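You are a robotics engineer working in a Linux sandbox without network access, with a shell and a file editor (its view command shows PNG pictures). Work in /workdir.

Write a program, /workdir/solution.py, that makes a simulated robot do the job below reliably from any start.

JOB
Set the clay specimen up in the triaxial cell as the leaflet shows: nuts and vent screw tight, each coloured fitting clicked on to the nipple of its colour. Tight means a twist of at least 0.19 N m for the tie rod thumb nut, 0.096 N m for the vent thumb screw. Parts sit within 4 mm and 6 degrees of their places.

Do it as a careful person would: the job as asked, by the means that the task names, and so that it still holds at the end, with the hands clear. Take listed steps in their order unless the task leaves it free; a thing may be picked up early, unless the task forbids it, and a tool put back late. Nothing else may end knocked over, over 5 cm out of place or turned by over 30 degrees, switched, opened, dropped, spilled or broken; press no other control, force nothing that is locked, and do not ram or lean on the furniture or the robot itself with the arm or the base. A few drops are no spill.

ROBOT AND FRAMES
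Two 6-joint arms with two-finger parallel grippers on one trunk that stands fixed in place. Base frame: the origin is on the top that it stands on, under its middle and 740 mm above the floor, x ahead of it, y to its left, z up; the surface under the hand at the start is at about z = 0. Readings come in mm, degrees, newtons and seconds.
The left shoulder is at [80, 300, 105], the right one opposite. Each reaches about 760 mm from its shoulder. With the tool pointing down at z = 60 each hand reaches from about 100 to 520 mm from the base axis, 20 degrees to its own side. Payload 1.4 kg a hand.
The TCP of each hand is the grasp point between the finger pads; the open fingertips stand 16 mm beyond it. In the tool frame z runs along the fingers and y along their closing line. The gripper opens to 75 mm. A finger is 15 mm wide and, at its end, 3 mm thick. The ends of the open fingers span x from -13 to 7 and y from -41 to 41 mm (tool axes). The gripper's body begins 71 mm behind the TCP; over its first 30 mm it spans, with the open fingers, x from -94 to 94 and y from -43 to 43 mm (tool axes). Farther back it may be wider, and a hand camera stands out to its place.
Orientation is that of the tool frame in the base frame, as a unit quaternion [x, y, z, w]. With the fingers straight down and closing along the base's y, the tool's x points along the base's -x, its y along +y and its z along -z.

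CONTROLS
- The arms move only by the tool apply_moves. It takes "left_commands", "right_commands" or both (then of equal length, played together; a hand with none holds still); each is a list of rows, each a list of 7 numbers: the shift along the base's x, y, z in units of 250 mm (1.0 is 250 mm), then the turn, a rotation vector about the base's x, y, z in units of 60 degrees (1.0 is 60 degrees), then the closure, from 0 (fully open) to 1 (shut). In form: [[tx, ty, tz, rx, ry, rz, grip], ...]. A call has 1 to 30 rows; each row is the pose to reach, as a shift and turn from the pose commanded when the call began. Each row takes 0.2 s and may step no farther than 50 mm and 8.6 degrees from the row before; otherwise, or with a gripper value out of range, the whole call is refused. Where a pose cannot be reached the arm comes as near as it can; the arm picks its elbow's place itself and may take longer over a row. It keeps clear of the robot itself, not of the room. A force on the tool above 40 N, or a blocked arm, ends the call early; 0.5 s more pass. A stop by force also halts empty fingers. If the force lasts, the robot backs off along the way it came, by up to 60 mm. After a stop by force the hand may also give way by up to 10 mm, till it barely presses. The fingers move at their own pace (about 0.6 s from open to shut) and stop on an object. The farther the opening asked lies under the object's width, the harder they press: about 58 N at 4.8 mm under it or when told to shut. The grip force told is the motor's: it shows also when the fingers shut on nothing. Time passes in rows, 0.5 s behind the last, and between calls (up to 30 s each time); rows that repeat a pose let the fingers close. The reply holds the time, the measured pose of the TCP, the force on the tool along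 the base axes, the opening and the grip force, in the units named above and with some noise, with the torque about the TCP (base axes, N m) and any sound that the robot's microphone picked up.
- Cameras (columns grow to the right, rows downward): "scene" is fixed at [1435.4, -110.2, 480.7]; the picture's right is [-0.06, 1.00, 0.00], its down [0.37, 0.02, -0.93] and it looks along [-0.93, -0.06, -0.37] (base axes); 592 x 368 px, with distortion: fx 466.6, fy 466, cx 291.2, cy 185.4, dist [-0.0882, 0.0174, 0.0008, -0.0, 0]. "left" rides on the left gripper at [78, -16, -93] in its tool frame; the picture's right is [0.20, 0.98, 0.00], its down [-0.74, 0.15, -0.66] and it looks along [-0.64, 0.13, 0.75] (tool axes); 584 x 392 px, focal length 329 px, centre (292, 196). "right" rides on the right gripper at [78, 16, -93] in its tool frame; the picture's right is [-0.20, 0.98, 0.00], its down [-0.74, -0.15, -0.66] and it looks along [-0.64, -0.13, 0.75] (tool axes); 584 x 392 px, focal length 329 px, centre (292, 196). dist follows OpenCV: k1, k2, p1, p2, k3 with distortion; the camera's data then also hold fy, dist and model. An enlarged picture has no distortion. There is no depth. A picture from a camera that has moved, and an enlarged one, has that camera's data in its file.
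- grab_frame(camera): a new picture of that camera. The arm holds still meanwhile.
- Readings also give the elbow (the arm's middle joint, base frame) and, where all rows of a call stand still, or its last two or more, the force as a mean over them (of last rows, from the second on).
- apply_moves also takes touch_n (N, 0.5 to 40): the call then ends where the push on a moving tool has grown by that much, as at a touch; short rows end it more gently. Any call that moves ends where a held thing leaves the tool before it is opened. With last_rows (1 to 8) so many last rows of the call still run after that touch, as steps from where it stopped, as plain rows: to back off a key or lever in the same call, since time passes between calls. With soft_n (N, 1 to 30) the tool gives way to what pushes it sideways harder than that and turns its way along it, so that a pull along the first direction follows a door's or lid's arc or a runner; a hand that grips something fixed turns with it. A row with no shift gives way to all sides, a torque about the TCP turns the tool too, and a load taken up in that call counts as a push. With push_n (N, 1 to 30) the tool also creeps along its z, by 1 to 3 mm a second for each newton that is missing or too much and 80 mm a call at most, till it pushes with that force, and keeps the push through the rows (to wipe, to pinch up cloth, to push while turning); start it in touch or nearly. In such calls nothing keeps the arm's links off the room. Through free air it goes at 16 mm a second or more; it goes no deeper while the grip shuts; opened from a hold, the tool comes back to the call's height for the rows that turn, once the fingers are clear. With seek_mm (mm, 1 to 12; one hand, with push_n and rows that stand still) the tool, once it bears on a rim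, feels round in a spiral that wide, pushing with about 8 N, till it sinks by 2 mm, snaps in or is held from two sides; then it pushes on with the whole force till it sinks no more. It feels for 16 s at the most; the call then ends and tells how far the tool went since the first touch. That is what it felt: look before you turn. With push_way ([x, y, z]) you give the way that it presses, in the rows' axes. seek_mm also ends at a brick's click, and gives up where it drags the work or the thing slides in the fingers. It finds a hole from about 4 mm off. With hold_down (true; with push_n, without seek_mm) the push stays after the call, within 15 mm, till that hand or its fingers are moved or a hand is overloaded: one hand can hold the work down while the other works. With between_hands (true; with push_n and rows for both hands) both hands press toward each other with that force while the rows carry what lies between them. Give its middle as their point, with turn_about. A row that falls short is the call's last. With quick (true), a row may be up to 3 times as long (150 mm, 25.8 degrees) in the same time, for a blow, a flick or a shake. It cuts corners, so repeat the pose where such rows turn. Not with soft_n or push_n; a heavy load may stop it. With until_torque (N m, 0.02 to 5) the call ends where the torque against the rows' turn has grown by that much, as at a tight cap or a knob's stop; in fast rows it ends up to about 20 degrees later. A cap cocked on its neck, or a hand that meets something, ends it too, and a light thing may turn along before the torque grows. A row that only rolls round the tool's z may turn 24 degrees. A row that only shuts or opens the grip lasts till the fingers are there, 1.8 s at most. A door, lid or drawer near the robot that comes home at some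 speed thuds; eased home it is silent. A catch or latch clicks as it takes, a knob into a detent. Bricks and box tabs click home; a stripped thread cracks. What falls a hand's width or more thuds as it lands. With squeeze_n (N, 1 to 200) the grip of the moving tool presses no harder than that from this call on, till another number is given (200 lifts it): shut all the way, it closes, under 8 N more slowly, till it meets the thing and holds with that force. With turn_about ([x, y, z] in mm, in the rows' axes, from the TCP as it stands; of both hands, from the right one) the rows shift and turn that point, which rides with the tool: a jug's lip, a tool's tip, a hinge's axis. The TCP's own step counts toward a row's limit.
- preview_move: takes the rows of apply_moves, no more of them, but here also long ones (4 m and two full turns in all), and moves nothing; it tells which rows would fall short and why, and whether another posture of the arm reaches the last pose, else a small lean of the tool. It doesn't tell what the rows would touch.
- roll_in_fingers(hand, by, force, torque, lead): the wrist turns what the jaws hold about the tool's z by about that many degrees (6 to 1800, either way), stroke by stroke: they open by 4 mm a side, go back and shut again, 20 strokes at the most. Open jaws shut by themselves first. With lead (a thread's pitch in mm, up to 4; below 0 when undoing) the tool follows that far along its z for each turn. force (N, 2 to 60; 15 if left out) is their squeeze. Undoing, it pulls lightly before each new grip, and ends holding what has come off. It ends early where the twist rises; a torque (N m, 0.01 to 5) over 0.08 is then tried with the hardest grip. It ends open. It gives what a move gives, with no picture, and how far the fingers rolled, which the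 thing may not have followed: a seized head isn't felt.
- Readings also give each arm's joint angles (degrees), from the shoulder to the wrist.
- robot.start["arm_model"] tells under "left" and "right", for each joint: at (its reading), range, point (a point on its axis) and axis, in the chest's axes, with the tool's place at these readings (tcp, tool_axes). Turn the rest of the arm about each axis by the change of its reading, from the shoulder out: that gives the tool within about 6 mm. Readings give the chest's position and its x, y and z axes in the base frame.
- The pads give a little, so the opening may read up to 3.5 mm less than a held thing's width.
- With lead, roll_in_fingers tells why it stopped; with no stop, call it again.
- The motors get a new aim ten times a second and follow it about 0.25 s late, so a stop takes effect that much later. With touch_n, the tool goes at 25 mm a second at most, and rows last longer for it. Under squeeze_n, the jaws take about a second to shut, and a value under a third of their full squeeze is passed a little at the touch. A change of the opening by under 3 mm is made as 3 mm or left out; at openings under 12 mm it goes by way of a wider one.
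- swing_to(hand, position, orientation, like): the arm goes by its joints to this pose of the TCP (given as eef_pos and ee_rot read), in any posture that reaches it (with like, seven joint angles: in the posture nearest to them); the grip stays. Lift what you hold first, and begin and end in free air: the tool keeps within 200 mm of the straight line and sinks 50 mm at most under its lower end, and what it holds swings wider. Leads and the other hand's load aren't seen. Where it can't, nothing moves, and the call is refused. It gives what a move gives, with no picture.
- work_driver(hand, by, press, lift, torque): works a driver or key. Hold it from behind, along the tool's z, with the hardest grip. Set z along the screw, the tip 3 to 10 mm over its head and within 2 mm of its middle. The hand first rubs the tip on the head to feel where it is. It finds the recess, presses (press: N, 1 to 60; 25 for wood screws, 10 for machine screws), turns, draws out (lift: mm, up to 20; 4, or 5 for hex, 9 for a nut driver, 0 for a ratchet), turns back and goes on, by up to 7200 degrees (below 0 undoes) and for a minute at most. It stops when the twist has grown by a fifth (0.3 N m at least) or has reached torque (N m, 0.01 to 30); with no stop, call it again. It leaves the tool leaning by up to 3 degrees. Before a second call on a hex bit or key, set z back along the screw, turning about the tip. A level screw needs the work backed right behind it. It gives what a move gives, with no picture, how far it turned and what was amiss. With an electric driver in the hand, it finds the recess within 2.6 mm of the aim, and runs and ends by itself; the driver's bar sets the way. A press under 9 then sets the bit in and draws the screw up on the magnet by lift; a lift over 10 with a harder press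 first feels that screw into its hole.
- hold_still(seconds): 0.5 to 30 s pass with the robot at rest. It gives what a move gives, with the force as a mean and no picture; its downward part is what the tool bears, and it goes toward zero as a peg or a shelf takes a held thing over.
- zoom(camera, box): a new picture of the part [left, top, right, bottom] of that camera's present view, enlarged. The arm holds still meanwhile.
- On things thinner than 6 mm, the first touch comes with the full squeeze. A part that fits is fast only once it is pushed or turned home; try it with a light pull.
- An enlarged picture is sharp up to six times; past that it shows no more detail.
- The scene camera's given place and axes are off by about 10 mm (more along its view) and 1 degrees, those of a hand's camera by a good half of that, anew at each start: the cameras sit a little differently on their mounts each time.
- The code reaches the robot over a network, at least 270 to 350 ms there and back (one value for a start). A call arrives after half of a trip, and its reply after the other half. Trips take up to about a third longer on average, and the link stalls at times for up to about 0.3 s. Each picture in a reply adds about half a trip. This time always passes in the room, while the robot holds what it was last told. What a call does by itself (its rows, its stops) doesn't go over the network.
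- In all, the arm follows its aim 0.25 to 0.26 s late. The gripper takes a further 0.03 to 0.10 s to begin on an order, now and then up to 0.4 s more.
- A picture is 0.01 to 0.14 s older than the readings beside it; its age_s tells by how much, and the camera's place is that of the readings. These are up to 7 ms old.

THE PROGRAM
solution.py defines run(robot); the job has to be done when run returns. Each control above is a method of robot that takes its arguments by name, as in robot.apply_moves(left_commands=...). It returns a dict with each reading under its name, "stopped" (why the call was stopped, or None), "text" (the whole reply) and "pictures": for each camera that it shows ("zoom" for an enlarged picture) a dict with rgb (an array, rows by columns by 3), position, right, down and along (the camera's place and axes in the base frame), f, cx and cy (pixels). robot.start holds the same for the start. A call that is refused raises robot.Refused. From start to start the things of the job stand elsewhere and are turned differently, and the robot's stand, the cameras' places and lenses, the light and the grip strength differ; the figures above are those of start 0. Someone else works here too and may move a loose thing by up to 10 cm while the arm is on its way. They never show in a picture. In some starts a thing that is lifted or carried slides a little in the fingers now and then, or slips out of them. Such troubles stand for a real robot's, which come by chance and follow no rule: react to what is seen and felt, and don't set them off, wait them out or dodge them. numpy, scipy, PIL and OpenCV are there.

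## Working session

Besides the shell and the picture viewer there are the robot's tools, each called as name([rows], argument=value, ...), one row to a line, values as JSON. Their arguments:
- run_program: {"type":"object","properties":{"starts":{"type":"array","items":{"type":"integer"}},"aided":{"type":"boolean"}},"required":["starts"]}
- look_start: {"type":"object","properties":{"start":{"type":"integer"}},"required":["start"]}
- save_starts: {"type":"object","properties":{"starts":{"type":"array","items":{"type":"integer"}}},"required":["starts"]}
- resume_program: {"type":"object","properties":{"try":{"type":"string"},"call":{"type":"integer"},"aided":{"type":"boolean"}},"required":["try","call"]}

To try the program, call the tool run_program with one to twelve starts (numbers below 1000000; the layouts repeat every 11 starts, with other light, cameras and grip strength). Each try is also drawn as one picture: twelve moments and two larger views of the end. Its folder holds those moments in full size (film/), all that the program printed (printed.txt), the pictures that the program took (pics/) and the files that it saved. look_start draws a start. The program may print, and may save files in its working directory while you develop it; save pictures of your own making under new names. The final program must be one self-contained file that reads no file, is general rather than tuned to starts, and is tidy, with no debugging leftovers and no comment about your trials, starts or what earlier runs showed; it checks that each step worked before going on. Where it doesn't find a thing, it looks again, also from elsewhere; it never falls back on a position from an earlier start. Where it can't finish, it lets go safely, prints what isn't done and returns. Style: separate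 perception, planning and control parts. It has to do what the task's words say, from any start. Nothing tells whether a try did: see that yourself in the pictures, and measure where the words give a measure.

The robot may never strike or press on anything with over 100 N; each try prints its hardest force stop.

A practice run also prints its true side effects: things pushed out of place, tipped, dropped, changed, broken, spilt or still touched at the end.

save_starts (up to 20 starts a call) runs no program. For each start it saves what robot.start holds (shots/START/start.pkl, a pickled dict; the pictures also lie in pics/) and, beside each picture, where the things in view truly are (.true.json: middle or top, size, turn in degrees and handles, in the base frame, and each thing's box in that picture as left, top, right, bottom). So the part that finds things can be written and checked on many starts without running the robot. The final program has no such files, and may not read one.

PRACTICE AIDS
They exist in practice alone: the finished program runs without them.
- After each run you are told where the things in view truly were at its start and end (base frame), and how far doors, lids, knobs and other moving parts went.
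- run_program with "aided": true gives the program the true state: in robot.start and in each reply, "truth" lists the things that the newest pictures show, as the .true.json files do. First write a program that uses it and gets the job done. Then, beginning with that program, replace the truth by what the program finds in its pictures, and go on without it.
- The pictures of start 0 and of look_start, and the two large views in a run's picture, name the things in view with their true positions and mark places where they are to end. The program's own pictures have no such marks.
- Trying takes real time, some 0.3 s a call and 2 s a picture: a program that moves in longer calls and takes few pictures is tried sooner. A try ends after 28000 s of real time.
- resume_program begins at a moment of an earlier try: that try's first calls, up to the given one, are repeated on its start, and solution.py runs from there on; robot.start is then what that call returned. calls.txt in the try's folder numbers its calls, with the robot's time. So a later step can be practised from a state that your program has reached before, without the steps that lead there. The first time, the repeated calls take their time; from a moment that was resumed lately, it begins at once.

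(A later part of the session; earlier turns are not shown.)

run_program(starts=[413,414,415,416,417,418,419,420,421,422,423])

```text
start 413: the program ran to its end; ended at 2814 s after 1771 calls; force stops 0; side effects: none; picture: runs/082_start413/film.png
truly, at the start (base frame, mm): triaxial cell base middle [417.0, -126.0, 99.0], turned 128.0 degrees; porous disc middle [762.0, -222.0, 20.0], turned 134.0 degrees; porous disc middle [713.0, -172.0, 20.0], turned 134.0 degrees; triaxial specimen middle [569.0, -25.0, 38.0], turned 160.0 degrees; loading pad middle [664.0, -122.0, 24.0], turned 134.0 degrees; cell chamber middle [469.0, -302.0, 71.0], turned 130.0 degrees; cell head middle [667.0, -357.0, 18.0], turned 128.0 degrees; loading ram middle [87.0, 52.0, 53.0], turned 143.0 degrees; tie rod thumb nut middle [233.0, -58.0, 16.0], turned 143.0 degrees; tie rod thumb nut middle [185.0, -22.0, 16.0], turned 143.0 degrees; tie rod thumb nut middle [137.0, 14.0, 16.0], turned 143.0 degrees; vent thumb screw middle [129.0, 108.0, 35.0], turned 143.0 degrees; cell line coupler middle [273.0, 183.0, 17.0], turned 134.0 degrees; back line coupler middle [400.0, 112.0, 17.0], turned 136.0 degrees; pore pressure sensor middle [362.0, 130.0, 25.0], turned 123.0 degrees; leaflet middle [386.0, -530.0, 133.0], turned 137.0 degrees
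truly, at the end (base frame, mm): triaxial cell base middle [417.0, -126.0, 99.0], turned 128.0 degrees; porous disc middle [395.0, -143.0, 126.0], turned 118.0 degrees; porous disc middle [395.0, -144.0, 42.0], turned 111.0 degrees; triaxial specimen middle [393.0, -144.0, 84.0], turned 143.0 degrees; loading pad middle [396.0, -142.0, 138.0], turned 63.0 degrees; cell chamber middle [395.0, -143.0, 93.0], turned 139.0 degrees; cell head middle [394.0, -143.0, 181.0], turned 128.0 degrees; tie rod washer middle [349.0, -178.0, 178.0], turned 105.0 degrees; tie rod washer middle [448.0, -165.0, 178.0], turned 107.0 degrees; tie rod washer middle [388.0, -85.0, 178.0], turned 96.0 degrees; loading ram middle [394.0, -143.0, 191.0], turned 77.0 degrees; tie rod thumb nut middle [349.0, -178.0, 188.0], turned 94.0 degrees; tie rod thumb nut middle [449.0, -165.0, 188.0], turned 81.0 degrees; tie rod thumb nut middle [387.0, -85.0, 188.0], turned 48.0 degrees; vent thumb screw middle [420.0, -123.0, 192.0], turned 37.0 degrees; cell line coupler middle [508.0, -121.0, 44.0], turned 92.0 degrees

start 414: the program ran to its end; ended at 2809 s after 1771 calls; force stops 0; side effects: none; picture: runs/082_start414/film.png
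truly, at the start (base frame, mm): triaxial cell base middle [396.0, -94.0, 99.0], turned 130.0 degrees; porous disc middle [800.0, -287.0, 20.0], turned 144.0 degrees; porous disc middle [743.0, -246.0, 20.0], turned 144.0 degrees; triaxial specimen middle [616.0, -8.0, 38.0], turned 105.0 degrees; loading pad middle [687.0, -205.0, 24.0], turned 144.0 degrees; cell chamber middle [530.0, -196.0, 71.0], turned 130.0 degrees; cell head middle [659.0, -379.0, 18.0], turned 158.0 degrees; loading ram middle [116.0, 144.0, 53.0], turned 143.0 degrees; tie rod thumb nut middle [261.0, 35.0, 16.0], turned 143.0 degrees; tie rod thumb nut middle [213.0, 71.0, 16.0], turned 143.0 degrees; tie rod thumb nut middle [165.0, 107.0, 16.0], turned 143.0 degrees; vent thumb screw middle [158.0, 200.0, 35.0], turned 143.0 degrees; cell line coupler middle [378.0, 212.0, 17.0], turned 168.0 degrees; back line coupler middle [458.0, 135.0, 17.0], turned 129.0 degrees; pore pressure sensor middle [414.0, 156.0, 25.0], turned 102.0 degrees; leaflet middle [440.0, -541.0, 133.0], turned 137.0 degrees
truly, at the end (base frame, mm): triaxial cell base middle [396.0, -94.0, 99.0], turned 130.0 degrees; porous disc middle [375.0, -111.0, 126.0], turned 129.0 degrees; porous disc middle [375.0, -112.0, 42.0], turned 130.0 degrees; triaxial specimen middle [375.0, -112.0, 84.0], turned 79.0 degrees; loading pad middle [377.0, -113.0, 138.0], turned 142.0 degrees; cell chamber middle [375.0, -112.0, 93.0], turned 101.0 degrees; cell head middle [374.0, -112.0, 181.0], turned 130.0 degrees; tie rod washer middle [429.0, -132.0, 178.0], turned 105.0 degrees; tie rod washer middle [330.0, -149.0, 178.0], turned 98.0 degrees; tie rod washer middle [365.0, -55.0, 178.0], turned 110.0 degrees; loading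 ram middle [115.0, 144.0, 53.0], turned 143.0 degrees; tie rod thumb nut middle [430.0, -132.0, 188.0], turned 88.0 degrees; tie rod thumb nut middle [331.0, -149.0, 188.0], turned 96.0 degrees; tie rod thumb nut middle [365.0, -55.0, 188.0], turned 23.0 degrees; vent thumb screw middle [158.0, 200.0, 35.0], turned 143.0 degrees; cell line coupler middle [487.0, -87.0, 44.0], turned 145.0 degrees
Stopped: a pose was out of reach. Not done: tightening the nuts, starting the vent screw, running the vent screw down, tightening the vent screw, the ram

start 415: the program ran to its end; ended at 3251 s after 2045 calls; force stops 0; side effects: none; picture: runs/082_start415/film.png
truly, at the start (base frame, mm): triaxial cell base middle [474.0, -62.0, 99.0], turned 146.0 degrees; porous disc middle [753.0, -283.0, 20.0], turned 108.0 degrees; porous disc middle [732.0, -216.0, 20.0], turned 108.0 degrees; triaxial specimen middle [621.0, -118.0, 38.0], turned 127.0 degrees; loading pad middle [710.0, -150.0, 24.0], turned 108.0 degrees; cell chamber middle [551.0, -231.0, 71.0], turned 127.0 degrees; cell head middle [614.0, -384.0, 18.0], turned 127.0 degrees; loading ram middle [124.0, 159.0, 53.0], turned 121.0 degrees; tie rod thumb nut middle [217.0, 3.0, 16.0], turned 121.0 degrees; tie rod thumb nut middle [186.0, 54.0, 16.0], turned 121.0 degrees; tie rod thumb nut middle [155.0, 106.0, 16.0], turned 121.0 degrees; vent thumb screw middle [184.0, 195.0, 35.0], turned 121.0 degrees; cell line coupler middle [431.0, 169.0, 17.0], turned 155.0 degrees; back line coupler middle [408.0, 122.0, 17.0], turned 147.0 degrees; pore pressure sensor middle [345.0, 168.0, 25.0], turned 110.0 degrees; leaflet middle [420.0, -516.0, 133.0], turned 130.0 degrees
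truly, at the end (base frame, mm): triaxial cell base middle [473.0, -62.0, 99.0], turned 146.0 degrees; porous disc middle [458.0, -85.0, 42.0], turned 94.0 degrees; porous disc middle [459.0, -86.0, 126.0], turned 87.0 degrees; triaxial specimen middle [459.0, -85.0, 84.0], turned 94.0 degrees; loading pad middle [458.0, -86.0, 138.0], turned 124.0 degrees; cell chamber middle [457.0, -85.0, 93.0], turned 143.0 degrees; cell head middle [457.0, -85.0, 181.0], turned 146.0 degrees; tie rod washer middle [432.0, -33.0, 178.0], turned 103.0 degrees; tie rod washer middle [425.0, -133.0, 178.0], turned 80.0 degrees; tie rod washer middle [515.0, -89.0, 178.0], turned 72.0 degrees; loading ram middle [457.0, -86.0, 191.0], turned 56.0 degrees; tie rod thumb nut middle [426.0, -133.0, 188.0], turned 77.0 degrees; tie rod thumb nut middle [432.0, -33.0, 188.0], turned 27.0 degrees; tie rod thumb nut middle [516.0, -89.0, 188.0], turned 60.0 degrees; vent thumb screw middle [475.0, -58.0, 192.0], turned 41.0 degrees; cell line coupler middle [558.0, -29.0, 44.0], turned 149.0 degrees

start 416: the program ran to its end; ended at 2166 s after 1555 calls; force stops 0; side effects: none; picture: runs/082_start416/film.png
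truly, at the start (base frame, mm): triaxial cell base middle [413.0, -98.0, 99.0], turned 143.0 degrees; porous disc middle [802.0, -278.0, 20.0], turned 129.0 degrees; porous disc middle [758.0, -223.0, 20.0], turned 129.0 degrees; triaxial specimen middle [641.0, -69.0, 38.0], turned 147.0 degrees; loading pad middle [714.0, -169.0, 24.0], turned 129.0 degrees; cell chamber middle [509.0, -277.0, 71.0], turned 97.0 degrees; cell head middle [656.0, -381.0, 18.0], turned 139.0 degrees; loading ram middle [142.0, 152.0, 53.0], turned 116.0 degrees; tie rod thumb nut middle [224.0, -11.0, 16.0], turned 116.0 degrees; tie rod thumb nut middle [197.0, 43.0, 16.0], turned 116.0 degrees; tie rod thumb nut middle [170.0, 97.0, 16.0], turned 116.0 degrees; vent thumb screw middle [205.0, 183.0, 35.0], turned 116.0 degrees; cell line coupler middle [342.0, 178.0, 17.0], turned 156.0 degrees; back line coupler middle [411.0, 121.0, 17.0], turned 103.0 degrees; pore pressure sensor middle [455.0, 162.0, 25.0], turned 102.0 degrees; leaflet middle [485.0, -531.0, 133.0], turned 137.0 degrees
truly, at the end (base frame, mm): triaxial cell base middle [413.0, -98.0, 99.0], turned 143.0 degrees; triaxial specimen middle [396.0, -121.0, 84.0], turned 114.0 degrees; loading pad middle [397.0, -121.0, 138.0], turned 136.0 degrees; cell chamber middle [396.0, -121.0, 93.0], turned 97.0 degrees; cell head middle [493.0, -238.0, 29.0], turned 139.0 degrees; loading ram middle [142.0, 152.0, 53.0], turned 116.0 degrees; tie rod thumb nut middle [224.0, -11.0, 16.0], turned 116.0 degrees; tie rod thumb nut middle [197.0, 43.0, 16.0], turned 116.0 degrees; tie rod thumb nut middle [170.0, 97.0, 16.0], turned 116.0 degrees; vent thumb screw middle [205.0, 183.0, 35.0], turned 116.0 degrees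; cell line coupler middle [499.0, -70.0, 44.0], turned 144.0 degrees; back line coupler middle [457.0, -39.0, 44.0], turned 108.0 degrees; pore pressure sensor middle [416.0, -8.0, 52.0], turned 78.0 degrees; leaflet middle [485.0, -531.0, 133.0], turned 137.0 degrees
Stopped: the head is not to be seen anywhere. Not done: the head, washer 1, washer 2, washer 3, starting nut 1, running nut 1 down, starting nut 2, running nut 2 down, starting nut 3, running nut 3 down, tightening the nuts, starting the vent screw, running the vent screw down, tightening the vent screw, the ram

start 417: the program ran to its end; ended at 2537 s after 1475 calls; force stops 0; side effects: none; picture: runs/082_start417/film.png
truly, at the start (base frame, mm): triaxial cell base middle [409.0, -94.0, 99.0], turned 145.0 degrees; porous disc middle [815.0, -264.0, 20.0], turned 128.0 degrees; porous disc middle [772.0, -209.0, 20.0], turned 128.0 degrees; triaxial specimen middle [648.0, -73.0, 38.0], turned 166.0 degrees; loading pad middle [729.0, -154.0, 24.0], turned 128.0 degrees; cell chamber middle [545.0, -268.0, 71.0], turned 119.0 degrees; cell head middle [668.0, -375.0, 18.0], turned 141.0 degrees; loading ram middle [123.0, 129.0, 53.0], turned 121.0 degrees; tie rod thumb nut middle [217.0, -26.0, 16.0], turned 121.0 degrees; tie rod thumb nut middle [186.0, 25.0, 16.0], turned 121.0 degrees; tie rod thumb nut middle [155.0, 76.0, 16.0], turned 121.0 degrees; vent thumb screw middle [183.0, 166.0, 35.0], turned 121.0 degrees; cell line coupler middle [400.0, 222.0, 17.0], turned 120.0 degrees; back line coupler middle [493.0, 89.0, 17.0], turned 119.0 degrees; pore pressure sensor middle [453.0, 174.0, 25.0], turned 161.0 degrees; leaflet middle [466.0, -519.0,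 133.0], turned 124.0 degrees
truly, at the end (base frame, mm): triaxial cell base middle [408.0, -94.0, 99.0], turned 145.0 degrees; porous disc middle [394.0, -117.0, 126.0], turned 156.0 degrees; porous disc middle [392.0, -117.0, 42.0], turned 157.0 degrees; triaxial specimen middle [392.0, -117.0, 84.0], turned 124.0 degrees; loading pad middle [393.0, -117.0, 138.0], turned 168.0 degrees; cell chamber middle [392.0, -117.0, 93.0], turned 136.0 degrees; cell head middle [392.0, -117.0, 181.0], turned 145.0 degrees; tie rod washer middle [359.0, -164.0, 178.0], turned 92.0 degrees; tie rod washer middle [449.0, -122.0, 178.0], turned 93.0 degrees; tie rod washer middle [368.0, -65.0, 178.0], turned 92.0 degrees; loading ram middle [392.0, -118.0, 191.0], turned 71.0 degrees; tie rod thumb nut middle [359.0, -164.0, 188.0], turned 79.0 degrees; tie rod thumb nut middle [450.0, -122.0, 188.0], turned 73.0 degrees; tie rod thumb nut middle [368.0, -64.0, 188.0], turned 30.0 degrees; vent thumb screw middle [411.0, -90.0, 192.0], turned 42.0 degrees; cell line coupler middle [494.0, -64.0, 44.0], turned 89.0 degrees

start 418: the program ran to its end; ended at 2373 s after 1419 calls; force stops 0; side effects: none; picture: runs/082_start418/film.png
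truly, at the start (base frame, mm): triaxial cell base middle [466.0, -96.0, 99.0], turned 136.0 degrees; porous disc middle [789.0, -250.0, 20.0], turned 145.0 degrees; porous disc middle [732.0, -209.0, 20.0], turned 145.0 degrees; triaxial specimen middle [587.0, -209.0, 38.0], turned 117.0 degrees; loading pad middle [675.0, -169.0, 24.0], turned 145.0 degrees; cell chamber middle [508.0, -280.0, 71.0], turned 135.0 degrees; cell head middle [676.0, -386.0, 18.0], turned 129.0 degrees; tie rod washer middle [271.0, 20.0, 19.0], turned 146.0 degrees; tie rod washer middle [172.0, 88.0, 19.0], turned 146.0 degrees; loading ram middle [81.0, 65.0, 53.0], turned 146.0 degrees; tie rod thumb nut middle [232.0, -38.0, 16.0], turned 146.0 degrees; tie rod thumb nut middle [182.0, -4.0, 16.0], turned 146.0 degrees; tie rod thumb nut middle [133.0, 30.0, 16.0], turned 146.0 degrees; vent thumb screw middle [121.0, 123.0, 35.0], turned 146.0 degrees; cell line coupler middle [354.0, 198.0, 17.0], turned 131.0 degrees; back line coupler middle [445.0, 121.0, 17.0], turned 154.0 degrees
truly, at the end (base frame, mm): triaxial cell base middle [466.0, -96.0, 99.0], turned 136.0 degrees; porous disc middle [448.0, -118.0, 126.0], turned 139.0 degrees; porous disc middle [448.0, -117.0, 42.0], turned 138.0 degrees; triaxial specimen middle [448.0, -116.0, 84.0], turned 88.0 degrees; loading pad middle [447.0, -116.0, 138.0], turned 126.0 degrees; cell chamber middle [448.0, -116.0, 93.0], turned 134.0 degrees; cell head middle [446.0, -116.0, 181.0], turned 136.0 degrees; tie rod washer middle [503.0, -130.0, 178.0], turned 116.0 degrees; tie rod washer middle [407.0, -158.0, 178.0], turned 87.0 degrees; tie rod washer middle [431.0, -61.0, 178.0], turned 93.0 degrees; loading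 ram middle [447.0, -116.0, 191.0], turned 76.0 degrees; tie rod thumb nut middle [504.0, -130.0, 188.0], turned 105.0 degrees; tie rod thumb nut middle [407.0, -158.0, 188.0], turned 90.0 degrees; tie rod thumb nut middle [431.0, -61.0, 188.0], turned 48.0 degrees; vent thumb screw middle [469.0, -93.0, 192.0], turned 46.0 degrees; cell line coupler middle [555.0, -78.0, 44.0], turned 136.0 degrees

start 419: the program ran to its end; ended at 2418 s after 1458 calls; force stops 0; side effects: none; picture: runs/082_start419/film.png
truly, at the start (base frame, mm): triaxial cell base middle [415.0, -95.0, 99.0], turned 145.0 degrees; porous disc middle [787.0, -209.0, 20.0], turned 143.0 degrees; porous disc middle [731.0, -167.0, 20.0], turned 143.0 degrees; triaxial specimen middle [572.0, -151.0, 38.0], turned 125.0 degrees; loading pad middle [674.0, -125.0, 24.0], turned 143.0 degrees; cell chamber middle [501.0, -281.0, 71.0], turned 145.0 degrees; cell head middle [666.0, -387.0, 18.0], turned 167.0 degrees; loading ram middle [110.0, 66.0, 53.0], turned 153.0 degrees; tie rod thumb nut middle [272.0, -17.0, 16.0], turned 153.0 degrees; tie rod thumb nut middle [219.0, 10.0, 16.0], turned 153.0 degrees; tie rod thumb nut middle [165.0, 38.0, 16.0], turned 153.0 degrees; vent thumb screw middle [142.0, 128.0, 35.0], turned 153.0 degrees; cell line coupler middle [318.0, 226.0, 17.0], turned 124.0 degrees; back line coupler middle [432.0, 111.0, 17.0], turned 152.0 degrees; pore pressure sensor middle [330.0, 132.0, 25.0], turned 168.0 degrees; leaflet middle [441.0, -508.0, 133.0], turned 126.0 degrees
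truly, at the end (base frame, mm): triaxial cell base middle [414.0, -95.0, 99.0], turned 145.0 degrees; porous disc middle [400.0, -118.0, 126.0], turned 137.0 degrees; porous disc middle [398.0, -118.0, 42.0], turned 132.0 degrees; triaxial specimen middle [398.0, -118.0, 84.0], turned 83.0 degrees; loading pad middle [398.0, -118.0, 138.0], turned 133.0 degrees; cell chamber middle [397.0, -118.0, 93.0], turned 167.0 degrees; cell head middle [398.0, -117.0, 182.0], turned 145.0 degrees; tie rod washer middle [364.0, -165.0, 179.0], turned 118.0 degrees; tie rod washer middle [455.0, -123.0, 179.0], turned 116.0 degrees; tie rod washer middle [374.0, -64.0, 178.0], turned 106.0 degrees; loading ram middle [398.0, -118.0, 191.0], turned 99.0 degrees; tie rod thumb nut middle [365.0, -165.0, 188.0], turned 167.0 degrees; tie rod thumb nut middle [456.0, -123.0, 188.0], turned 175.0 degrees; tie rod thumb nut middle [374.0, -64.0, 188.0], turned 36.0 degrees; vent thumb screw middle [417.0, -90.0, 192.0], turned 48.0 degrees; cell line coupler middle [500.0, -64.0, 44.0], turned 100.0 degrees

start 420: the program ran to its end; ended at 2450 s after 1417 calls; force stops 0; side effects: none; picture: runs/082_start420/film.png
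truly, at the start (base frame, mm): triaxial cell base middle [426.0, -92.0, 99.0], turned 124.0 degrees; porous disc middle [779.0, -273.0, 20.0], turned 120.0 degrees; porous disc middle [744.0, -212.0, 20.0], turned 120.0 degrees; triaxial specimen middle [645.0, -62.0, 38.0], turned 151.0 degrees; loading pad middle [708.0, -152.0, 24.0], turned 120.0 degrees; cell chamber middle [547.0, -238.0, 71.0], turned 146.0 degrees; cell head middle [644.0, -351.0, 18.0], turned 137.0 degrees; loading ram middle [128.0, 158.0, 53.0], turned 122.0 degrees; tie rod thumb nut middle [225.0, 4.0, 16.0], turned 122.0 degrees; tie rod thumb nut middle [193.0, 54.0, 16.0], turned 122.0 degrees; tie rod thumb nut middle [161.0, 105.0, 16.0], turned 122.0 degrees; vent thumb screw middle [187.0, 195.0, 35.0], turned 122.0 degrees; cell line coupler middle [343.0, 177.0, 17.0], turned 109.0 degrees; back line coupler middle [444.0, 130.0, 17.0], turned 118.0 degrees; pore pressure sensor middle [444.0, 197.0, 25.0], turned 135.0 degrees; leaflet middle [446.0, -515.0, 133.0], turned 129.0 degrees
truly, at the end (base frame, mm): triaxial cell base middle [426.0, -92.0, 99.0], turned 124.0 degrees; porous disc middle [404.0, -107.0, 126.0], turned 98.0 degrees; porous disc middle [402.0, -108.0, 42.0], turned 98.0 degrees; triaxial specimen middle [402.0, -107.0, 84.0], turned 82.0 degrees; loading pad middle [403.0, -108.0, 138.0], turned 100.0 degrees; cell chamber middle [402.0, -108.0, 93.0], turned 138.0 degrees; cell head middle [402.0, -108.0, 181.0], turned 124.0 degrees; tie rod washer middle [354.0, -140.0, 178.0], turned 97.0 degrees; tie rod washer middle [454.0, -133.0, 178.0], turned 87.0 degrees; tie rod washer middle [399.0, -50.0, 178.0], turned 92.0 degrees; loading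 ram middle [402.0, -108.0, 191.0], turned 74.0 degrees; tie rod thumb nut middle [354.0, -140.0, 188.0], turned 77.0 degrees; tie rod thumb nut middle [455.0, -133.0, 188.0], turned 72.0 degrees; tie rod thumb nut middle [399.0, -50.0, 188.0], turned 32.0 degrees; vent thumb screw middle [429.0, -89.0, 192.0], turned 45.0 degrees; cell line coupler middle [516.0, -94.0, 44.0], turned 97.0 degrees

start 421: the program ran to its end; ended at 2280 s after 1384 calls; force stops 0; side effects: none; picture: runs/082_start421/film.png
truly, at the start (base frame, mm): triaxial cell base middle [413.0, -122.0, 99.0], turned 147.0 degrees; porous disc middle [773.0, -315.0, 20.0], turned 117.0 degrees; porous disc middle [741.0, -253.0, 20.0], turned 117.0 degrees; triaxial specimen middle [631.0, -25.0, 38.0], turned 157.0 degrees; loading pad middle [710.0, -190.0, 24.0], turned 117.0 degrees; cell chamber middle [556.0, -274.0, 71.0], turned 143.0 degrees; cell head middle [644.0, -413.0, 18.0], turned 136.0 degrees; tie rod washer middle [306.0, 62.0, 19.0], turned 145.0 degrees; tie rod washer middle [257.0, 97.0, 19.0], turned 145.0 degrees; tie rod washer middle [208.0, 132.0, 19.0], turned 145.0 degrees; loading ram middle [117.0, 111.0, 53.0], turned 145.0 degrees; tie rod thumb nut middle [265.0, 5.0, 16.0], turned 145.0 degrees; tie rod thumb nut middle [216.0, 40.0, 16.0], turned 145.0 degrees; tie rod thumb nut middle [167.0, 75.0, 16.0], turned 145.0 degrees; vent thumb screw middle [158.0, 168.0, 35.0], turned 145.0 degrees; cell line coupler middle [350.0, 212.0, 17.0], turned 169.0 degrees
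truly, at the end (base frame, mm): triaxial cell base middle [413.0, -122.0, 99.0], turned 147.0 degrees; porous disc middle [400.0, -146.0, 126.0], turned 102.0 degrees; porous disc middle [399.0, -145.0, 42.0], turned 98.0 degrees; triaxial specimen middle [400.0, -144.0, 84.0], turned 148.0 degrees; loading pad middle [399.0, -146.0, 138.0], turned 120.0 degrees; cell chamber middle [398.0, -145.0, 93.0], turned 156.0 degrees; cell head middle [397.0, -145.0, 181.0], turned 147.0 degrees; tie rod washer middle [456.0, -149.0, 178.0], turned 101.0 degrees; tie rod washer middle [372.0, -93.0, 178.0], turned 96.0 degrees; loading ram middle [398.0, -145.0, 191.0], turned 84.0 degrees; tie rod thumb nut middle [456.0, -148.0, 188.0], turned 99.0 degrees; tie rod thumb nut middle [366.0, -193.0, 188.0], turned 86.0 degrees; tie rod thumb nut middle [372.0, -93.0, 188.0], turned 49.0 degrees; vent thumb screw middle [416.0, -117.0, 192.0], turned 55.0 degrees; cell line coupler middle [498.0, -88.0, 44.0], turned 145.0 degrees; back line coupler middle [454.0, -60.0, 44.0], turned 150.0 degrees

start 422: the program ran to its end; ended at 2630 s after 1520 calls; force stops 0; side effects: none; picture: runs/082_start422/film.png
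truly, at the start (base frame, mm): triaxial cell base middle [431.0, -95.0, 99.0], turned 152.0 degrees; porous disc middle [746.0, -243.0, 20.0], turned 140.0 degrees; porous disc middle [692.0, -198.0, 20.0], turned 140.0 degrees; triaxial specimen middle [602.0, -16.0, 38.0], turned 128.0 degrees; loading pad middle [639.0, -153.0, 24.0], turned 140.0 degrees; cell chamber middle [578.0, -234.0, 71.0], turned 144.0 degrees; cell head middle [640.0, -374.0, 18.0], turned 136.0 degrees; tie rod washer middle [296.0, 60.0, 19.0], turned 162.0 degrees; loading ram middle [101.0, 49.0, 53.0], turned 162.0 degrees; tie rod thumb nut middle [274.0, -7.0, 16.0], turned 162.0 degrees; tie rod thumb nut middle [217.0, 11.0, 16.0], turned 162.0 degrees; tie rod thumb nut middle [160.0, 30.0, 16.0], turned 162.0 degrees; vent thumb screw middle [123.0, 116.0, 35.0], turned 162.0 degrees; cell line coupler middle [336.0, 165.0, 17.0], turned 133.0 degrees; back line coupler middle [461.0, 92.0, 17.0], turned 145.0 degrees; pore pressure sensor middle [421.0, 190.0, 25.0], turned 106.0 degrees
truly, at the end (base frame, mm): triaxial cell base middle [431.0, -95.0, 99.0], turned 152.0 degrees; porous disc middle [419.0, -120.0, 126.0], turned 130.0 degrees; porous disc middle [418.0, -120.0, 42.0], turned 124.0 degrees; triaxial specimen middle [419.0, -119.0, 84.0], turned 63.0 degrees; loading pad middle [418.0, -120.0, 138.0], turned 127.0 degrees; cell chamber middle [417.0, -120.0, 93.0], turned 171.0 degrees; cell head middle [418.0, -120.0, 181.0], turned 151.0 degrees; tie rod washer middle [389.0, -171.0, 178.0], turned 131.0 degrees; tie rod washer middle [475.0, -118.0, 178.0], turned 112.0 degrees; tie rod washer middle [387.0, -70.0, 178.0], turned 90.0 degrees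; loading ram middle [417.0, -120.0, 191.0], turned 104.0 degrees; tie rod thumb nut middle [390.0, -171.0, 188.0], turned 127.0 degrees; tie rod thumb nut middle [475.0, -118.0, 188.0], turned 114.0 degrees; tie rod thumb nut middle [387.0, -70.0, 188.0], turned 27.0 degrees; vent thumb screw middle [433.0, -91.0, 192.0], turned 96.0 degrees; cell line coupler middle [512.0, -54.0, 44.0], turned 120.0 degrees

start 423: the program ran to its end; ended at 2639 s after 1508 calls; force stops 0; side effects: none; picture: runs/082_start423/film.png
truly, at the start (base frame, mm): triaxial cell base middle [421.0, -128.0, 99.0], turned 131.0 degrees; porous disc middle [762.0, -256.0, 20.0], turned 133.0 degrees; porous disc middle [714.0, -205.0, 20.0], turned 133.0 degrees; triaxial specimen middle [589.0, 15.0, 38.0], turned 127.0 degrees; loading pad middle [667.0, -154.0, 24.0], turned 133.0 degrees; cell chamber middle [569.0, -240.0, 71.0], turned 134.0 degrees; cell head middle [663.0, -366.0, 18.0], turned 135.0 degrees; tie rod washer middle [317.0, 29.0, 19.0], turned 144.0 degrees; loading ram middle [128.0, 81.0, 53.0], turned 144.0 degrees; tie rod thumb nut middle [275.0, -27.0, 16.0], turned 144.0 degrees; tie rod thumb nut middle [227.0, 8.0, 16.0], turned 144.0 degrees; tie rod thumb nut middle [178.0, 44.0, 16.0], turned 144.0 degrees; vent thumb screw middle [170.0, 137.0, 35.0], turned 144.0 degrees; cell line coupler middle [444.0, 171.0, 17.0], turned 120.0 degrees; back line coupler middle [428.0, 120.0, 17.0], turned 149.0 degrees; pore pressure sensor middle [389.0, 59.0, 25.0], turned 164.0 degrees
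truly, at the end (base frame, mm): triaxial cell base middle [420.0, -128.0, 99.0], turned 131.0 degrees; porous disc middle [400.0, -146.0, 126.0], turned 133.0 degrees; porous disc middle [400.0, -146.0, 42.0], turned 132.0 degrees; triaxial specimen middle [400.0, -146.0, 84.0], turned 103.0 degrees; loading pad middle [400.0, -146.0, 138.0], turned 114.0 degrees; cell chamber middle [399.0, -146.0, 93.0], turned 136.0 degrees; cell head middle [399.0, -146.0, 181.0], turned 131.0 degrees; tie rod washer middle [454.0, -165.0, 178.0], turned 99.0 degrees; tie rod washer middle [355.0, -184.0, 178.0], turned 100.0 degrees; tie rod washer middle [388.0, -89.0, 178.0], turned 96.0 degrees; loading ram middle [398.0, -146.0, 191.0], turned 89.0 degrees; tie rod thumb nut middle [454.0, -165.0, 188.0], turned 113.0 degrees; tie rod thumb nut middle [355.0, -184.0, 188.0], turned 103.0 degrees; tie rod thumb nut middle [389.0, -89.0, 188.0], turned 6.0 degrees; vent thumb screw middle [424.0, -124.0, 192.0], turned 35.0 degrees; cell line coupler middle [511.0, -119.0, 44.0], turned 97.0 degrees
```

```bash
cd /workdir; for s in $(seq 413 423); do echo == $s; grep -E '!!!|Traceback|left the tool|FEEL|PUT BACK|HANDY|search#' logs/082_start$s/log.txt | grep -v INJECTED | cut -c1-150 | head -14; done
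```

```text
== 413
  FEEL True miss[ 0.1 -0.6 -9.6] after -2.8,0.1,-7.6 -2.1,0.2,-5.1 -0.7,-0.1,-3.1 0.3,-0.8,-0.5 0.2,-0.7,0.4 -0.8,0.2,-0.3 -0.0,-0.4,3.2 1.1,-0.7,4.2 
  FEEL True miss[  0.1  -0.6 -10. ] after -0.7,0.5,-0.5 -0.7,0.7,0.8 -0.7,0.7,0.7 1.0,0.4,3.4 1.5,-0.5,3.3 0.7,-1.4,2.5 0.4,-1.1,2.2 -0.2,-0.4,0.2 -0.
  FEEL True miss[-0.   2.  -4.2] after -0.2,0.6,-1.9 -0.9,-0.2,-1.8 -0.3,0.0,-1.5 0.7,-0.5,-0.3 1.1,-1.1,-0.3 0.0,-2.0,-1.5 1.1,-0.5,0.3 0.1,-0.2,0.2 
  FEEL False miss[-0.7  0.7  1.1] after -0.4,-0.5,-0.6 -0.1,-0.3,-0.6 -0.8,-0.7,0.4 -0.8,-0.7,-0.2 -0.0,-0.1,-0.6 0.2,-0.4,-1.4 -0.3,-0.8,0.4 -0.1,-0.
  FEEL False miss[-5.  -0.5 -2. ] after -1.8,-0.4,3.2 -1.2,-0.1,2.9 -1.2,0.0,0.9 -0.3,-0.0,-2.5 -0.3,-0.1,-1.6 1.2,0.6,-0.2 0.7,0.1,-1.4 -1.1,-0.7,-0.
== 414
  search#67 c712 0.56 [0.92] 19s chamber[ 3.1 -1.6  0.6]-30
  search#126 c1246 0.75 [0.86] 14s nut[-20.4  68.4   0. ]-143
  !!! a pose was out of reach tighten_nuts>tighten_all>tighten>straddle>go>travel>follow>play>play 
  !!! a pose was out of reach tighten_nuts>tighten_all>tighten>straddle>go>travel>follow>play>play 
  !!! a pose was out of reach tighten_nuts>tighten_all>tighten>straddle>go>travel>follow>play>play 
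  !!! a pose was out of reach tighten_nuts>tighten_all>tighten>straddle>go>travel>follow>play>play 
  !!! a pose was out of reach tighten_nuts>tighten_all>tighten>straddle>go>travel>follow>play>play 
  !!! a pose was out of reach tighten_nuts>tighten_all>tighten>straddle>go>travel>follow>play>play 
== 415
  FEEL False miss[-5.2  1.2  0.1] after -0.9,-1.1,-4.8 -0.6,-0.1,-0.7 -0.5,0.2,0.3 -0.6,-0.0,-0.3 -0.5,-0.0,0.2 -0.5,-0.0,0.0 0.9,-0.3,0.1 0.3,-0.6,-0
  FEEL True miss[ 0.7 -0.3 -4.4] after -0.7,-0.6,-1.4 0.5,0.7,2.5 0.0,0.4,1.6 -0.3,-1.0,2.6 -0.1,-0.9,3.1 0.9,-0.5,2.0 0.7,-0.6,2.3 0.5,-0.7,1.1 -0.2,
  FEEL False miss[-2.7  1.2  0.7] after -0.6,0.5,-4.3 -0.7,0.3,-2.0 -1.1,-0.2,-0.4 -1.2,-0.2,-1.2 -0.9,-0.1,-0.6 0.7,0.8,-0.3 -0.6,-0.1,0.3 0.3,-0.3,-
  FEEL False miss[-3.3 -0.7  0.3] after 0.2,-1.1,-0.5 -0.4,-0.3,2.0 -0.6,1.0,1.2 -0.9,-0.0,1.6 -0.3,0.6,1.1 -0.4,1.0,-0.2 -1.1,0.1,-0.7 -1.1,0.1,0.3 1
  FEEL True miss[-3.1  0.5 -5. ] after -0.4,-1.5,-1.0 1.0,0.1,3.4 0.6,0.6,1.6 -2.0,1.6,2.3 -1.6,1.3,1.8 0.3,1.9,3.1 -0.3,1.6,0.2 0.1,-0.1,0.2 0.1,-0.2
  call1863 t3008 stopped in row 6 (right hand): the held thing left the tool
  !!! the ram slipped out of the fingers set_ram>install>put_ram>start_on>bring>fetch>pick>pick>line>follow>play>play>pause>feel_load 
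  search#182 c1881 0.63 [0.95] 10s ram[ 0.  -6.2  8.6]0
  PUT BACK
  !!! the ram does not go down on its seat set_ram>install>put_ram>bear_down>check_seated>check_seated 
== 416
  FEEL False miss[-11.7  -0.7  -4.5] after 0.9,-0.1,-5.6 0.6,-0.2,-1.4 -0.2,-0.6,-1.4 0.2,-0.1,-0.2 0.8,0.5,1.0 -0.4,-0.2,-1.0 -0.5,-0.2,0.9 0.1,-0.0,
  call660 t1064 stopped in row 14 (right hand): the held thing left the tool
  !!! the head slipped out of the fingers set_head>install>put_head>start_on>go>travel>follow>play>play>pause>feel_load 
  search#61 c678 0.3 [0.93] 7s head[-24.2  -1.8   0. ]121
  search#62 c694 0.29 [0.91] 6s head[0. 0. 0.]0
  search#63 c710 0.25 [0.91] 6s head[0. 0. 0.]0
  search#64 c726 0.29 [0.94] 8s head[0. 0. 0.]0
  search#65 c742 0.29 [0.92] 8s head[0. 0. 0.]0
  search#66 c758 0.0 [0.91] 7s head[0. 0. 0.]0
  search#67 c773 0.0 [0.92] 7s head[0. 0. 0.]0
  search#68 c789 0.28 [0.93] 6s head[0. 0. 0.]0
  search#69 c805 0.0 [0.9] 5s head[0. 0. 0.]0
  search#70 c821 0.0 [0.83] 6s head[0. 0. 0.]0
  search#71 c837 0.16 [0.0] 7s head[0. 0. 0.]0
== 417
  FEEL True miss[-0.5 -0.8 -6.6] after -0.9,1.3,-0.2 -1.0,1.0,-0.2 -0.3,-0.7,-5.1 -0.1,-1.3,-1.8 0.0,-1.2,-1.2 -0.8,-0.7,-1.2 -0.9,-0.6,-0.5 -0.7,-0.3
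  PUT BACK
  FEEL True miss[-1.2 -2.1 -8.6] after 0.8,-0.0,-2.3 1.1,-0.3,0.0 1.0,-0.3,0.2 0.6,-0.8,-1.0 -0.5,-0.0,-0.9 0.2,-0.2,-0.2 -0.2,-0.5,-0.1 -0.6,0.0,1.0 
== 418
  FEEL True miss[-0.4 -0.6 -8.4] after 0.5,-0.9,2.0 -0.5,0.1,-0.4 -0.7,0.2,-0.6 -0.4,-0.4,-2.2 -0.6,-0.5,-0.9 -0.5,-0.5,0.1 -0.1,-0.8,1.4 -0.8,-0.3,-1
== 419
  FEEL True miss[ -0.7  -0.6 -10.4] after -0.0,0.7,2.3 -0.4,0.5,1.4 -0.2,0.2,0.4 0.5,-0.3,-0.0 0.2,-0.2,0.0 -0.2,-0.2,-0.3 -0.4,0.1,-1.4 -0.5,-0.1,-1.
  search#62 c671 0.65 [0.94] 6s head[-0.2 -0.2 -0.1]-1
== 420
  search#53 c564 0.58 [0.8] 25s chamber[ 74.8 -23.6   0.4]-42
== 421
  FEEL False miss[-5.3  0.3 -1.7] after -1.5,-1.7,-0.3 0.3,-1.9,0.3 0.6,-1.6,-0.3 -0.2,0.1,-0.3 -0.4,0.0,-0.2 0.0,0.1,0.0 0.5,0.5,0.1 -0.4,0.1,0.6 0.2
== 422
  call1414 t2481 stopped in row 6 (right hand): the held thing left the tool
  !!! the ram slipped out of the fingers set_ram>install>put_ram>start_on>bring>fetch>pick>pick>line>follow>play>play>pause>feel_load 
  search#147 c1435 0.6 [0.82] 12s ram[ 0.6 -3.7  7.3]0
  call1448 t2532 stopped in row 5 (right hand): the held thing left the tool
  !!! the ram slipped out of the fingers set_ram>install>put_ram>start_on>bring>fetch>pick>pick>line>follow>play>play>pause>feel_load 
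  search#149 c1469 0.65 [0.81] 8s ram[ 0.8 -5.4  7.1]-0
== 423
  FEEL True miss[-3.1  0.1 -5.3] after -0.3,1.0,1.8 -0.4,0.4,-0.3 -0.4,0.5,-0.2 -0.8,1.3,-6.9 -1.4,-0.4,-5.5 -0.9,-1.1,-4.0 -0.4,-1.1,-2.1 -0.4,-1.1,-
  call339 t579 stopped in row 8 (right hand): the held thing left the tool
  !!! the specimen slipped out of the fingers pile>install>put_on_pile>stack>go>travel>follow>play>play>pause>feel_load 
  search#31 c359 0.84 [0.81] 12s specimen[26.1 -4.1  0. ]6
  FEEL True miss[-1.1 -1.4 -7.1] after 0.2,0.2,2.5 0.3,0.2,-0.1 0.3,0.2,-0.2 1.2,-0.3,-4.1 1.2,-0.3,-3.1 0.8,-0.3,-1.0 0.5,-0.4,0.3 -0.6,-0.5,0.6 -0.5
```

```bash
cd /workdir; awk '/^## tighten_nuts/{f=1} f' logs/082_start414/log.txt | cut -c1-330 | head -40; grep learnt logs/082_start414/log.txt; cat src/f_hand.py | sed -n 40,143p
```

```text
## tighten_nuts() try0 t2197 c1418 real2517
  arc (46, -18, 96)
  at r[367.1 -69.9 228.4] miss[2.7 1.4 0.8] c1420 w39.5 
  look#150 c1424 True [0.93] 2s hand[ 0.8 -3.3 -0.6][ 0.1  0.1 -0.3] nut[-0.   0.1  0.1]-0
  z 180.39
  settle 1.0 1.7,-1.1,-0.3 0.2,-0.8,0.6
  shut 25.6 miss[ 0.3 -0.9  0.6] F49.9
  twist 0.06 miss[-2.   0.4  0.6] az-18
  shut 25.6 miss[0.6 0.2 0.8] F49.8
  twist 0.07 miss[-0.8  0.4  0.3] az-17
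  shut 25.2 miss[0.7 1.3 0.2] F49.9
  twist 0.04 miss[ 0.4 -0.3 -0. ] az-17
  shut 25.1 miss[ 0.2  1.1 -0.1] F50.0
  twist 0.11 miss[-0.2 -0.2 -0.2] az-17
  shut 25.4 miss[0.8 0.3 1.1] F49.9
  call1445 t2264 stopped in row 3 (right hand): the torque grew by the amount asked
  twist 0.11 miss[-0.   0.1  0. ] az91
  TIGHT 461.31262368099544
  arc (42, -30, 78)
  at r[ 424.8 -146.2  228.2] miss[ 1.8  0.7 -0.1] c1451 w39.3 
  look#151 c1455 True [0.88] 1s hand[ 1.3 -1.2 -1.9][0.6 0.2 0.9] nut[ 0.9 -0.  -1. ]-0
  z 179.59
  settle 1.0 0.5,-1.7,1.3 0.3,0.5,-0.8
  shut 24.9 miss[ 0.4  0.6 -1. ] F49.5
  twist 0.05 miss[-1.8 -0.7 -1.2] az-30
  shut 25.6 miss[0.4 0.9 0.7] F49.7
  twist 0.04 miss[-1.1 -1.1  0.7] az-30
  shut 25.3 miss[0.4 0.1 0.5] F50.0
  twist 0.03 miss[-1.4 -1.3  0.1] az-29
  shut 25.5 miss[0.7 1.2 0. ] F50.7
  call1472 t2324 stopped in row 11 (right hand): the torque grew by the amount asked
  twist 0.04 miss[0. 0. 0.] az16
  TIGHT 385.8740972140243
  arc (34, -18, 78)
  at r[ 323.5 -158.9  226.7] miss[-1.6  2.9 -2.3] c1478 w39.5 
  look#152 c1482 True [0.92] 2s hand[ 1.7 -2.6 -1.1][ 0.5  0.4 -0.3] nut[ 0.1 -0.4 -0.3]0
  z 180.36
  settle 0.9 -0.3,-0.6,-0.6
  shut 25.4 miss[ 1.  -0.7 -0.4] F50.1
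  twist 0.07 miss[-3.  -0.9 -0.8] az-18
  learnt 6 elbow 51
  learnt 6 elbow 32
    UNITS = np.array([1, 1, 1, DEG, DEG, DEG])
    SCATTER = spread(0.5, 0.09)
    STRAIGHTEST = 40.0

    def __init__(self, side):
        self.side = side
        self.adopt(self.MEAN)
        self.covariance = np.diag(self.SIGMA ** 2)
        self.samples = []

    def torques(self, joints, load=0.0):
        tool, points, axes = arm_chain(self.side, joints)
        masses = np.array([0, 1.2, 0.9, 0.45, 0.4, 0.6, load])
        middles = np.vstack([points[0], (points[1:4] + points[2:5]) / 2,
                             tool([(-44, 0, -160), (-44, 0, -85), (0, 0, 0)])])
        moments = np.array([masses[j:] @ (middles[j:] - points[j]) for j in range(6)])
        return 9.81e-3 * (moments[:, 0] * axes[:, 1] - moments[:, 1] * axes[:, 0])

    def shares(self, joints):
        """The joints' turns that shift the tool by a millimetre along each axis."""
        lever = levers(self.side, joints)
        return lever @ np.linalg.inv(lever.T @ lever + 0.012 ** 2 * np.eye(6))[:, :3] / 1000 / DEG

    def adopt(self, values):
        foot = Pose(None, arm_root(self.side) * (1, 1, 0))
        self.values, self.zeros, self.give, self.shift = values, values[12:18], values[18:24], values[30:]
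        self.tool_seat = Pose().nudged(values[:6] * self.UNITS)
        self.trim = Pose()
        self.arm_seat = foot.nudged(values[6:12] * self.UNITS) @ foot.inverse()
        stretched = np.array([0, 60, self.STRAIGHTEST, 30, 90, 0])
        self.elbow_limit = self.STRAIGHTEST + max(self.shares(stretched)[2] @ self.shift, -8)

    def factors(self, joints, slack=np.zeros(6), load=0.0, push=0.0):
        """How the true joint angles change with the unknowns."""
        return np.hstack([np.eye(6), np.diag(self.torques(joints, load) - push), -np.diag(slack), self.shares(joints)])

    def true_joints(self, joints, factors):
        return joints + factors @ self.values[12:]

    def predict(self, joints, factors):
        """The tool's true pose and how it changes, along its own axes, with the unknowns."""
        tool, points, axes = arm_chain(self.side, self.true_joints(joints, factors))
        tool = tool @ self.tool_seat

        def turning(about, directions):
            return DEG * np.c_[np.cross(directions, tool.pos - about) @ tool.rot, directions @ tool.rot].T

        slopes = np.hstack([np.diag(self.UNITS), np.r_[tool.rot.T, np.zeros((3, 3))],
                            turning(arm_root(self.side) * (1, 1, 0), np.eye(3)), turning(points, axes) @ factors])
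        return self.arm_seat @ tool, slopes

    def doubt(self, joints, factors):
        slopes = self.predict(joints, factors)[1]
        return slopes @ self.covariance @ slopes.T + self.SCATTER

    def learn(self, joints, factors, seen, information):
        """Adds a pose of the tool that a picture gave and estimates the unknowns again."""
        weight = np.linalg.solve(np.eye(6) + information @ self.SCATTER, information)
        self.samples.append((joints, factors, seen, weight))
        for _ in range(3):
            total, pull = np.diag(self.SIGMA ** -2.0), (self.MEAN - self.values) / self.SIGMA ** 2
            for joints, factors, seen, weight in self.samples:
                pose, slopes = self.predict(joints, factors)
                miss = pose.step_to(seen)
                if len(self.samples) > 4:
                    weight = weight / (1 + miss @ weight @ miss / 25)
                total += slopes.T @ weight @ slopes
                pull += slopes.T @ weight @ miss
            self.covariance = np.linalg.inv(total)
            self.adopt(self.values + self.covariance @ pull)

    def chain(self, true):
        """The tool's pose and the joints' places and axes for true joint angles."""
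        tool, points, axes = arm_chain(self.side, true)
        return self.arm_seat @ tool @ self.tool_seat @ self.trim, self.arm_seat(points), axes

    def solve(self, pose):
        """The true joint angles that give the tool this pose, or None."""
        return solve_joints(self.side, self.arm_seat.inverse() @ pose @ (self.tool_seat @ self.trim).inverse())

    def leaned(self, pose, point, room, most):
        """A pose, leaned outward about a point of the tool by up to `most` degrees till the joints have this room."""
        crosswise = unit(np.cross(pose.pos - arm_root(self.side), UP))
        for lean in range(most + 1):
            leaned = pose.turned(lean * DEG * crosswise, pose(point))
            if self.room(self.solve(leaned)) > room:
                break
        return leaned

    def reading(self, true, load=0.0, push=0.0):
        """What the joints read, play aside, at these true angles."""
        joints = true - self.zeros
        for _ in range(20):
            miss = true - self.true_joints(joints, self.factors(joints, load=load, push=push))
            joints = joints + miss
            if np.abs(miss).max() < 0.01 or joints[2] < self.STRAIGHTEST - 6:
                break
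        return joints

    def room(self, true):
        """How many degrees a posture is from the joints' stops and from a straight elbow."""
        if true is None:
            return -90.0
        return min(joint_room(true), joint_room(true - self.zeros), true[2] - self.elbow_limit)
```

```bash
cd /workdir/dev; export OMP_NUM_THREADS=1; cat pv.py; python3 pv.py 82 416 61 62 2>&1 | tail -2; ls ../runs/082_start416/film
```

```text
"""pv.py run start N... : raw pictures of logged looks, small sheet"""
import sys; sys.path.insert(0,'/workdir/dev')
from rp import *
run,start=map(int,sys.argv[1:3]); ims=[]
for N in map(int,sys.argv[3:]):
    J,name,a,k=load(run,start,N); R=J.sight.robot
    for _ in range(min(len(R.q),3)):
        for c,p in R.zoom()['pictures'].items():
            im=cv2.resize(p['rgb'][:,:,::-1],(480,316),interpolation=cv2.INTER_AREA); cv2.putText(im,f'{N} {name}',(3,14),0,.5,(0,0,255),1); ims.append(im)
sheet('a',ims,3)
00_0s.png
01_65s.png
02_130s.png
03_201s.png
04_315s.png
05_493s.png
06_756s.png
07_937s.png
08_1156s.png
09_1436s.png
10_1774s.png
11_2166s.png
```

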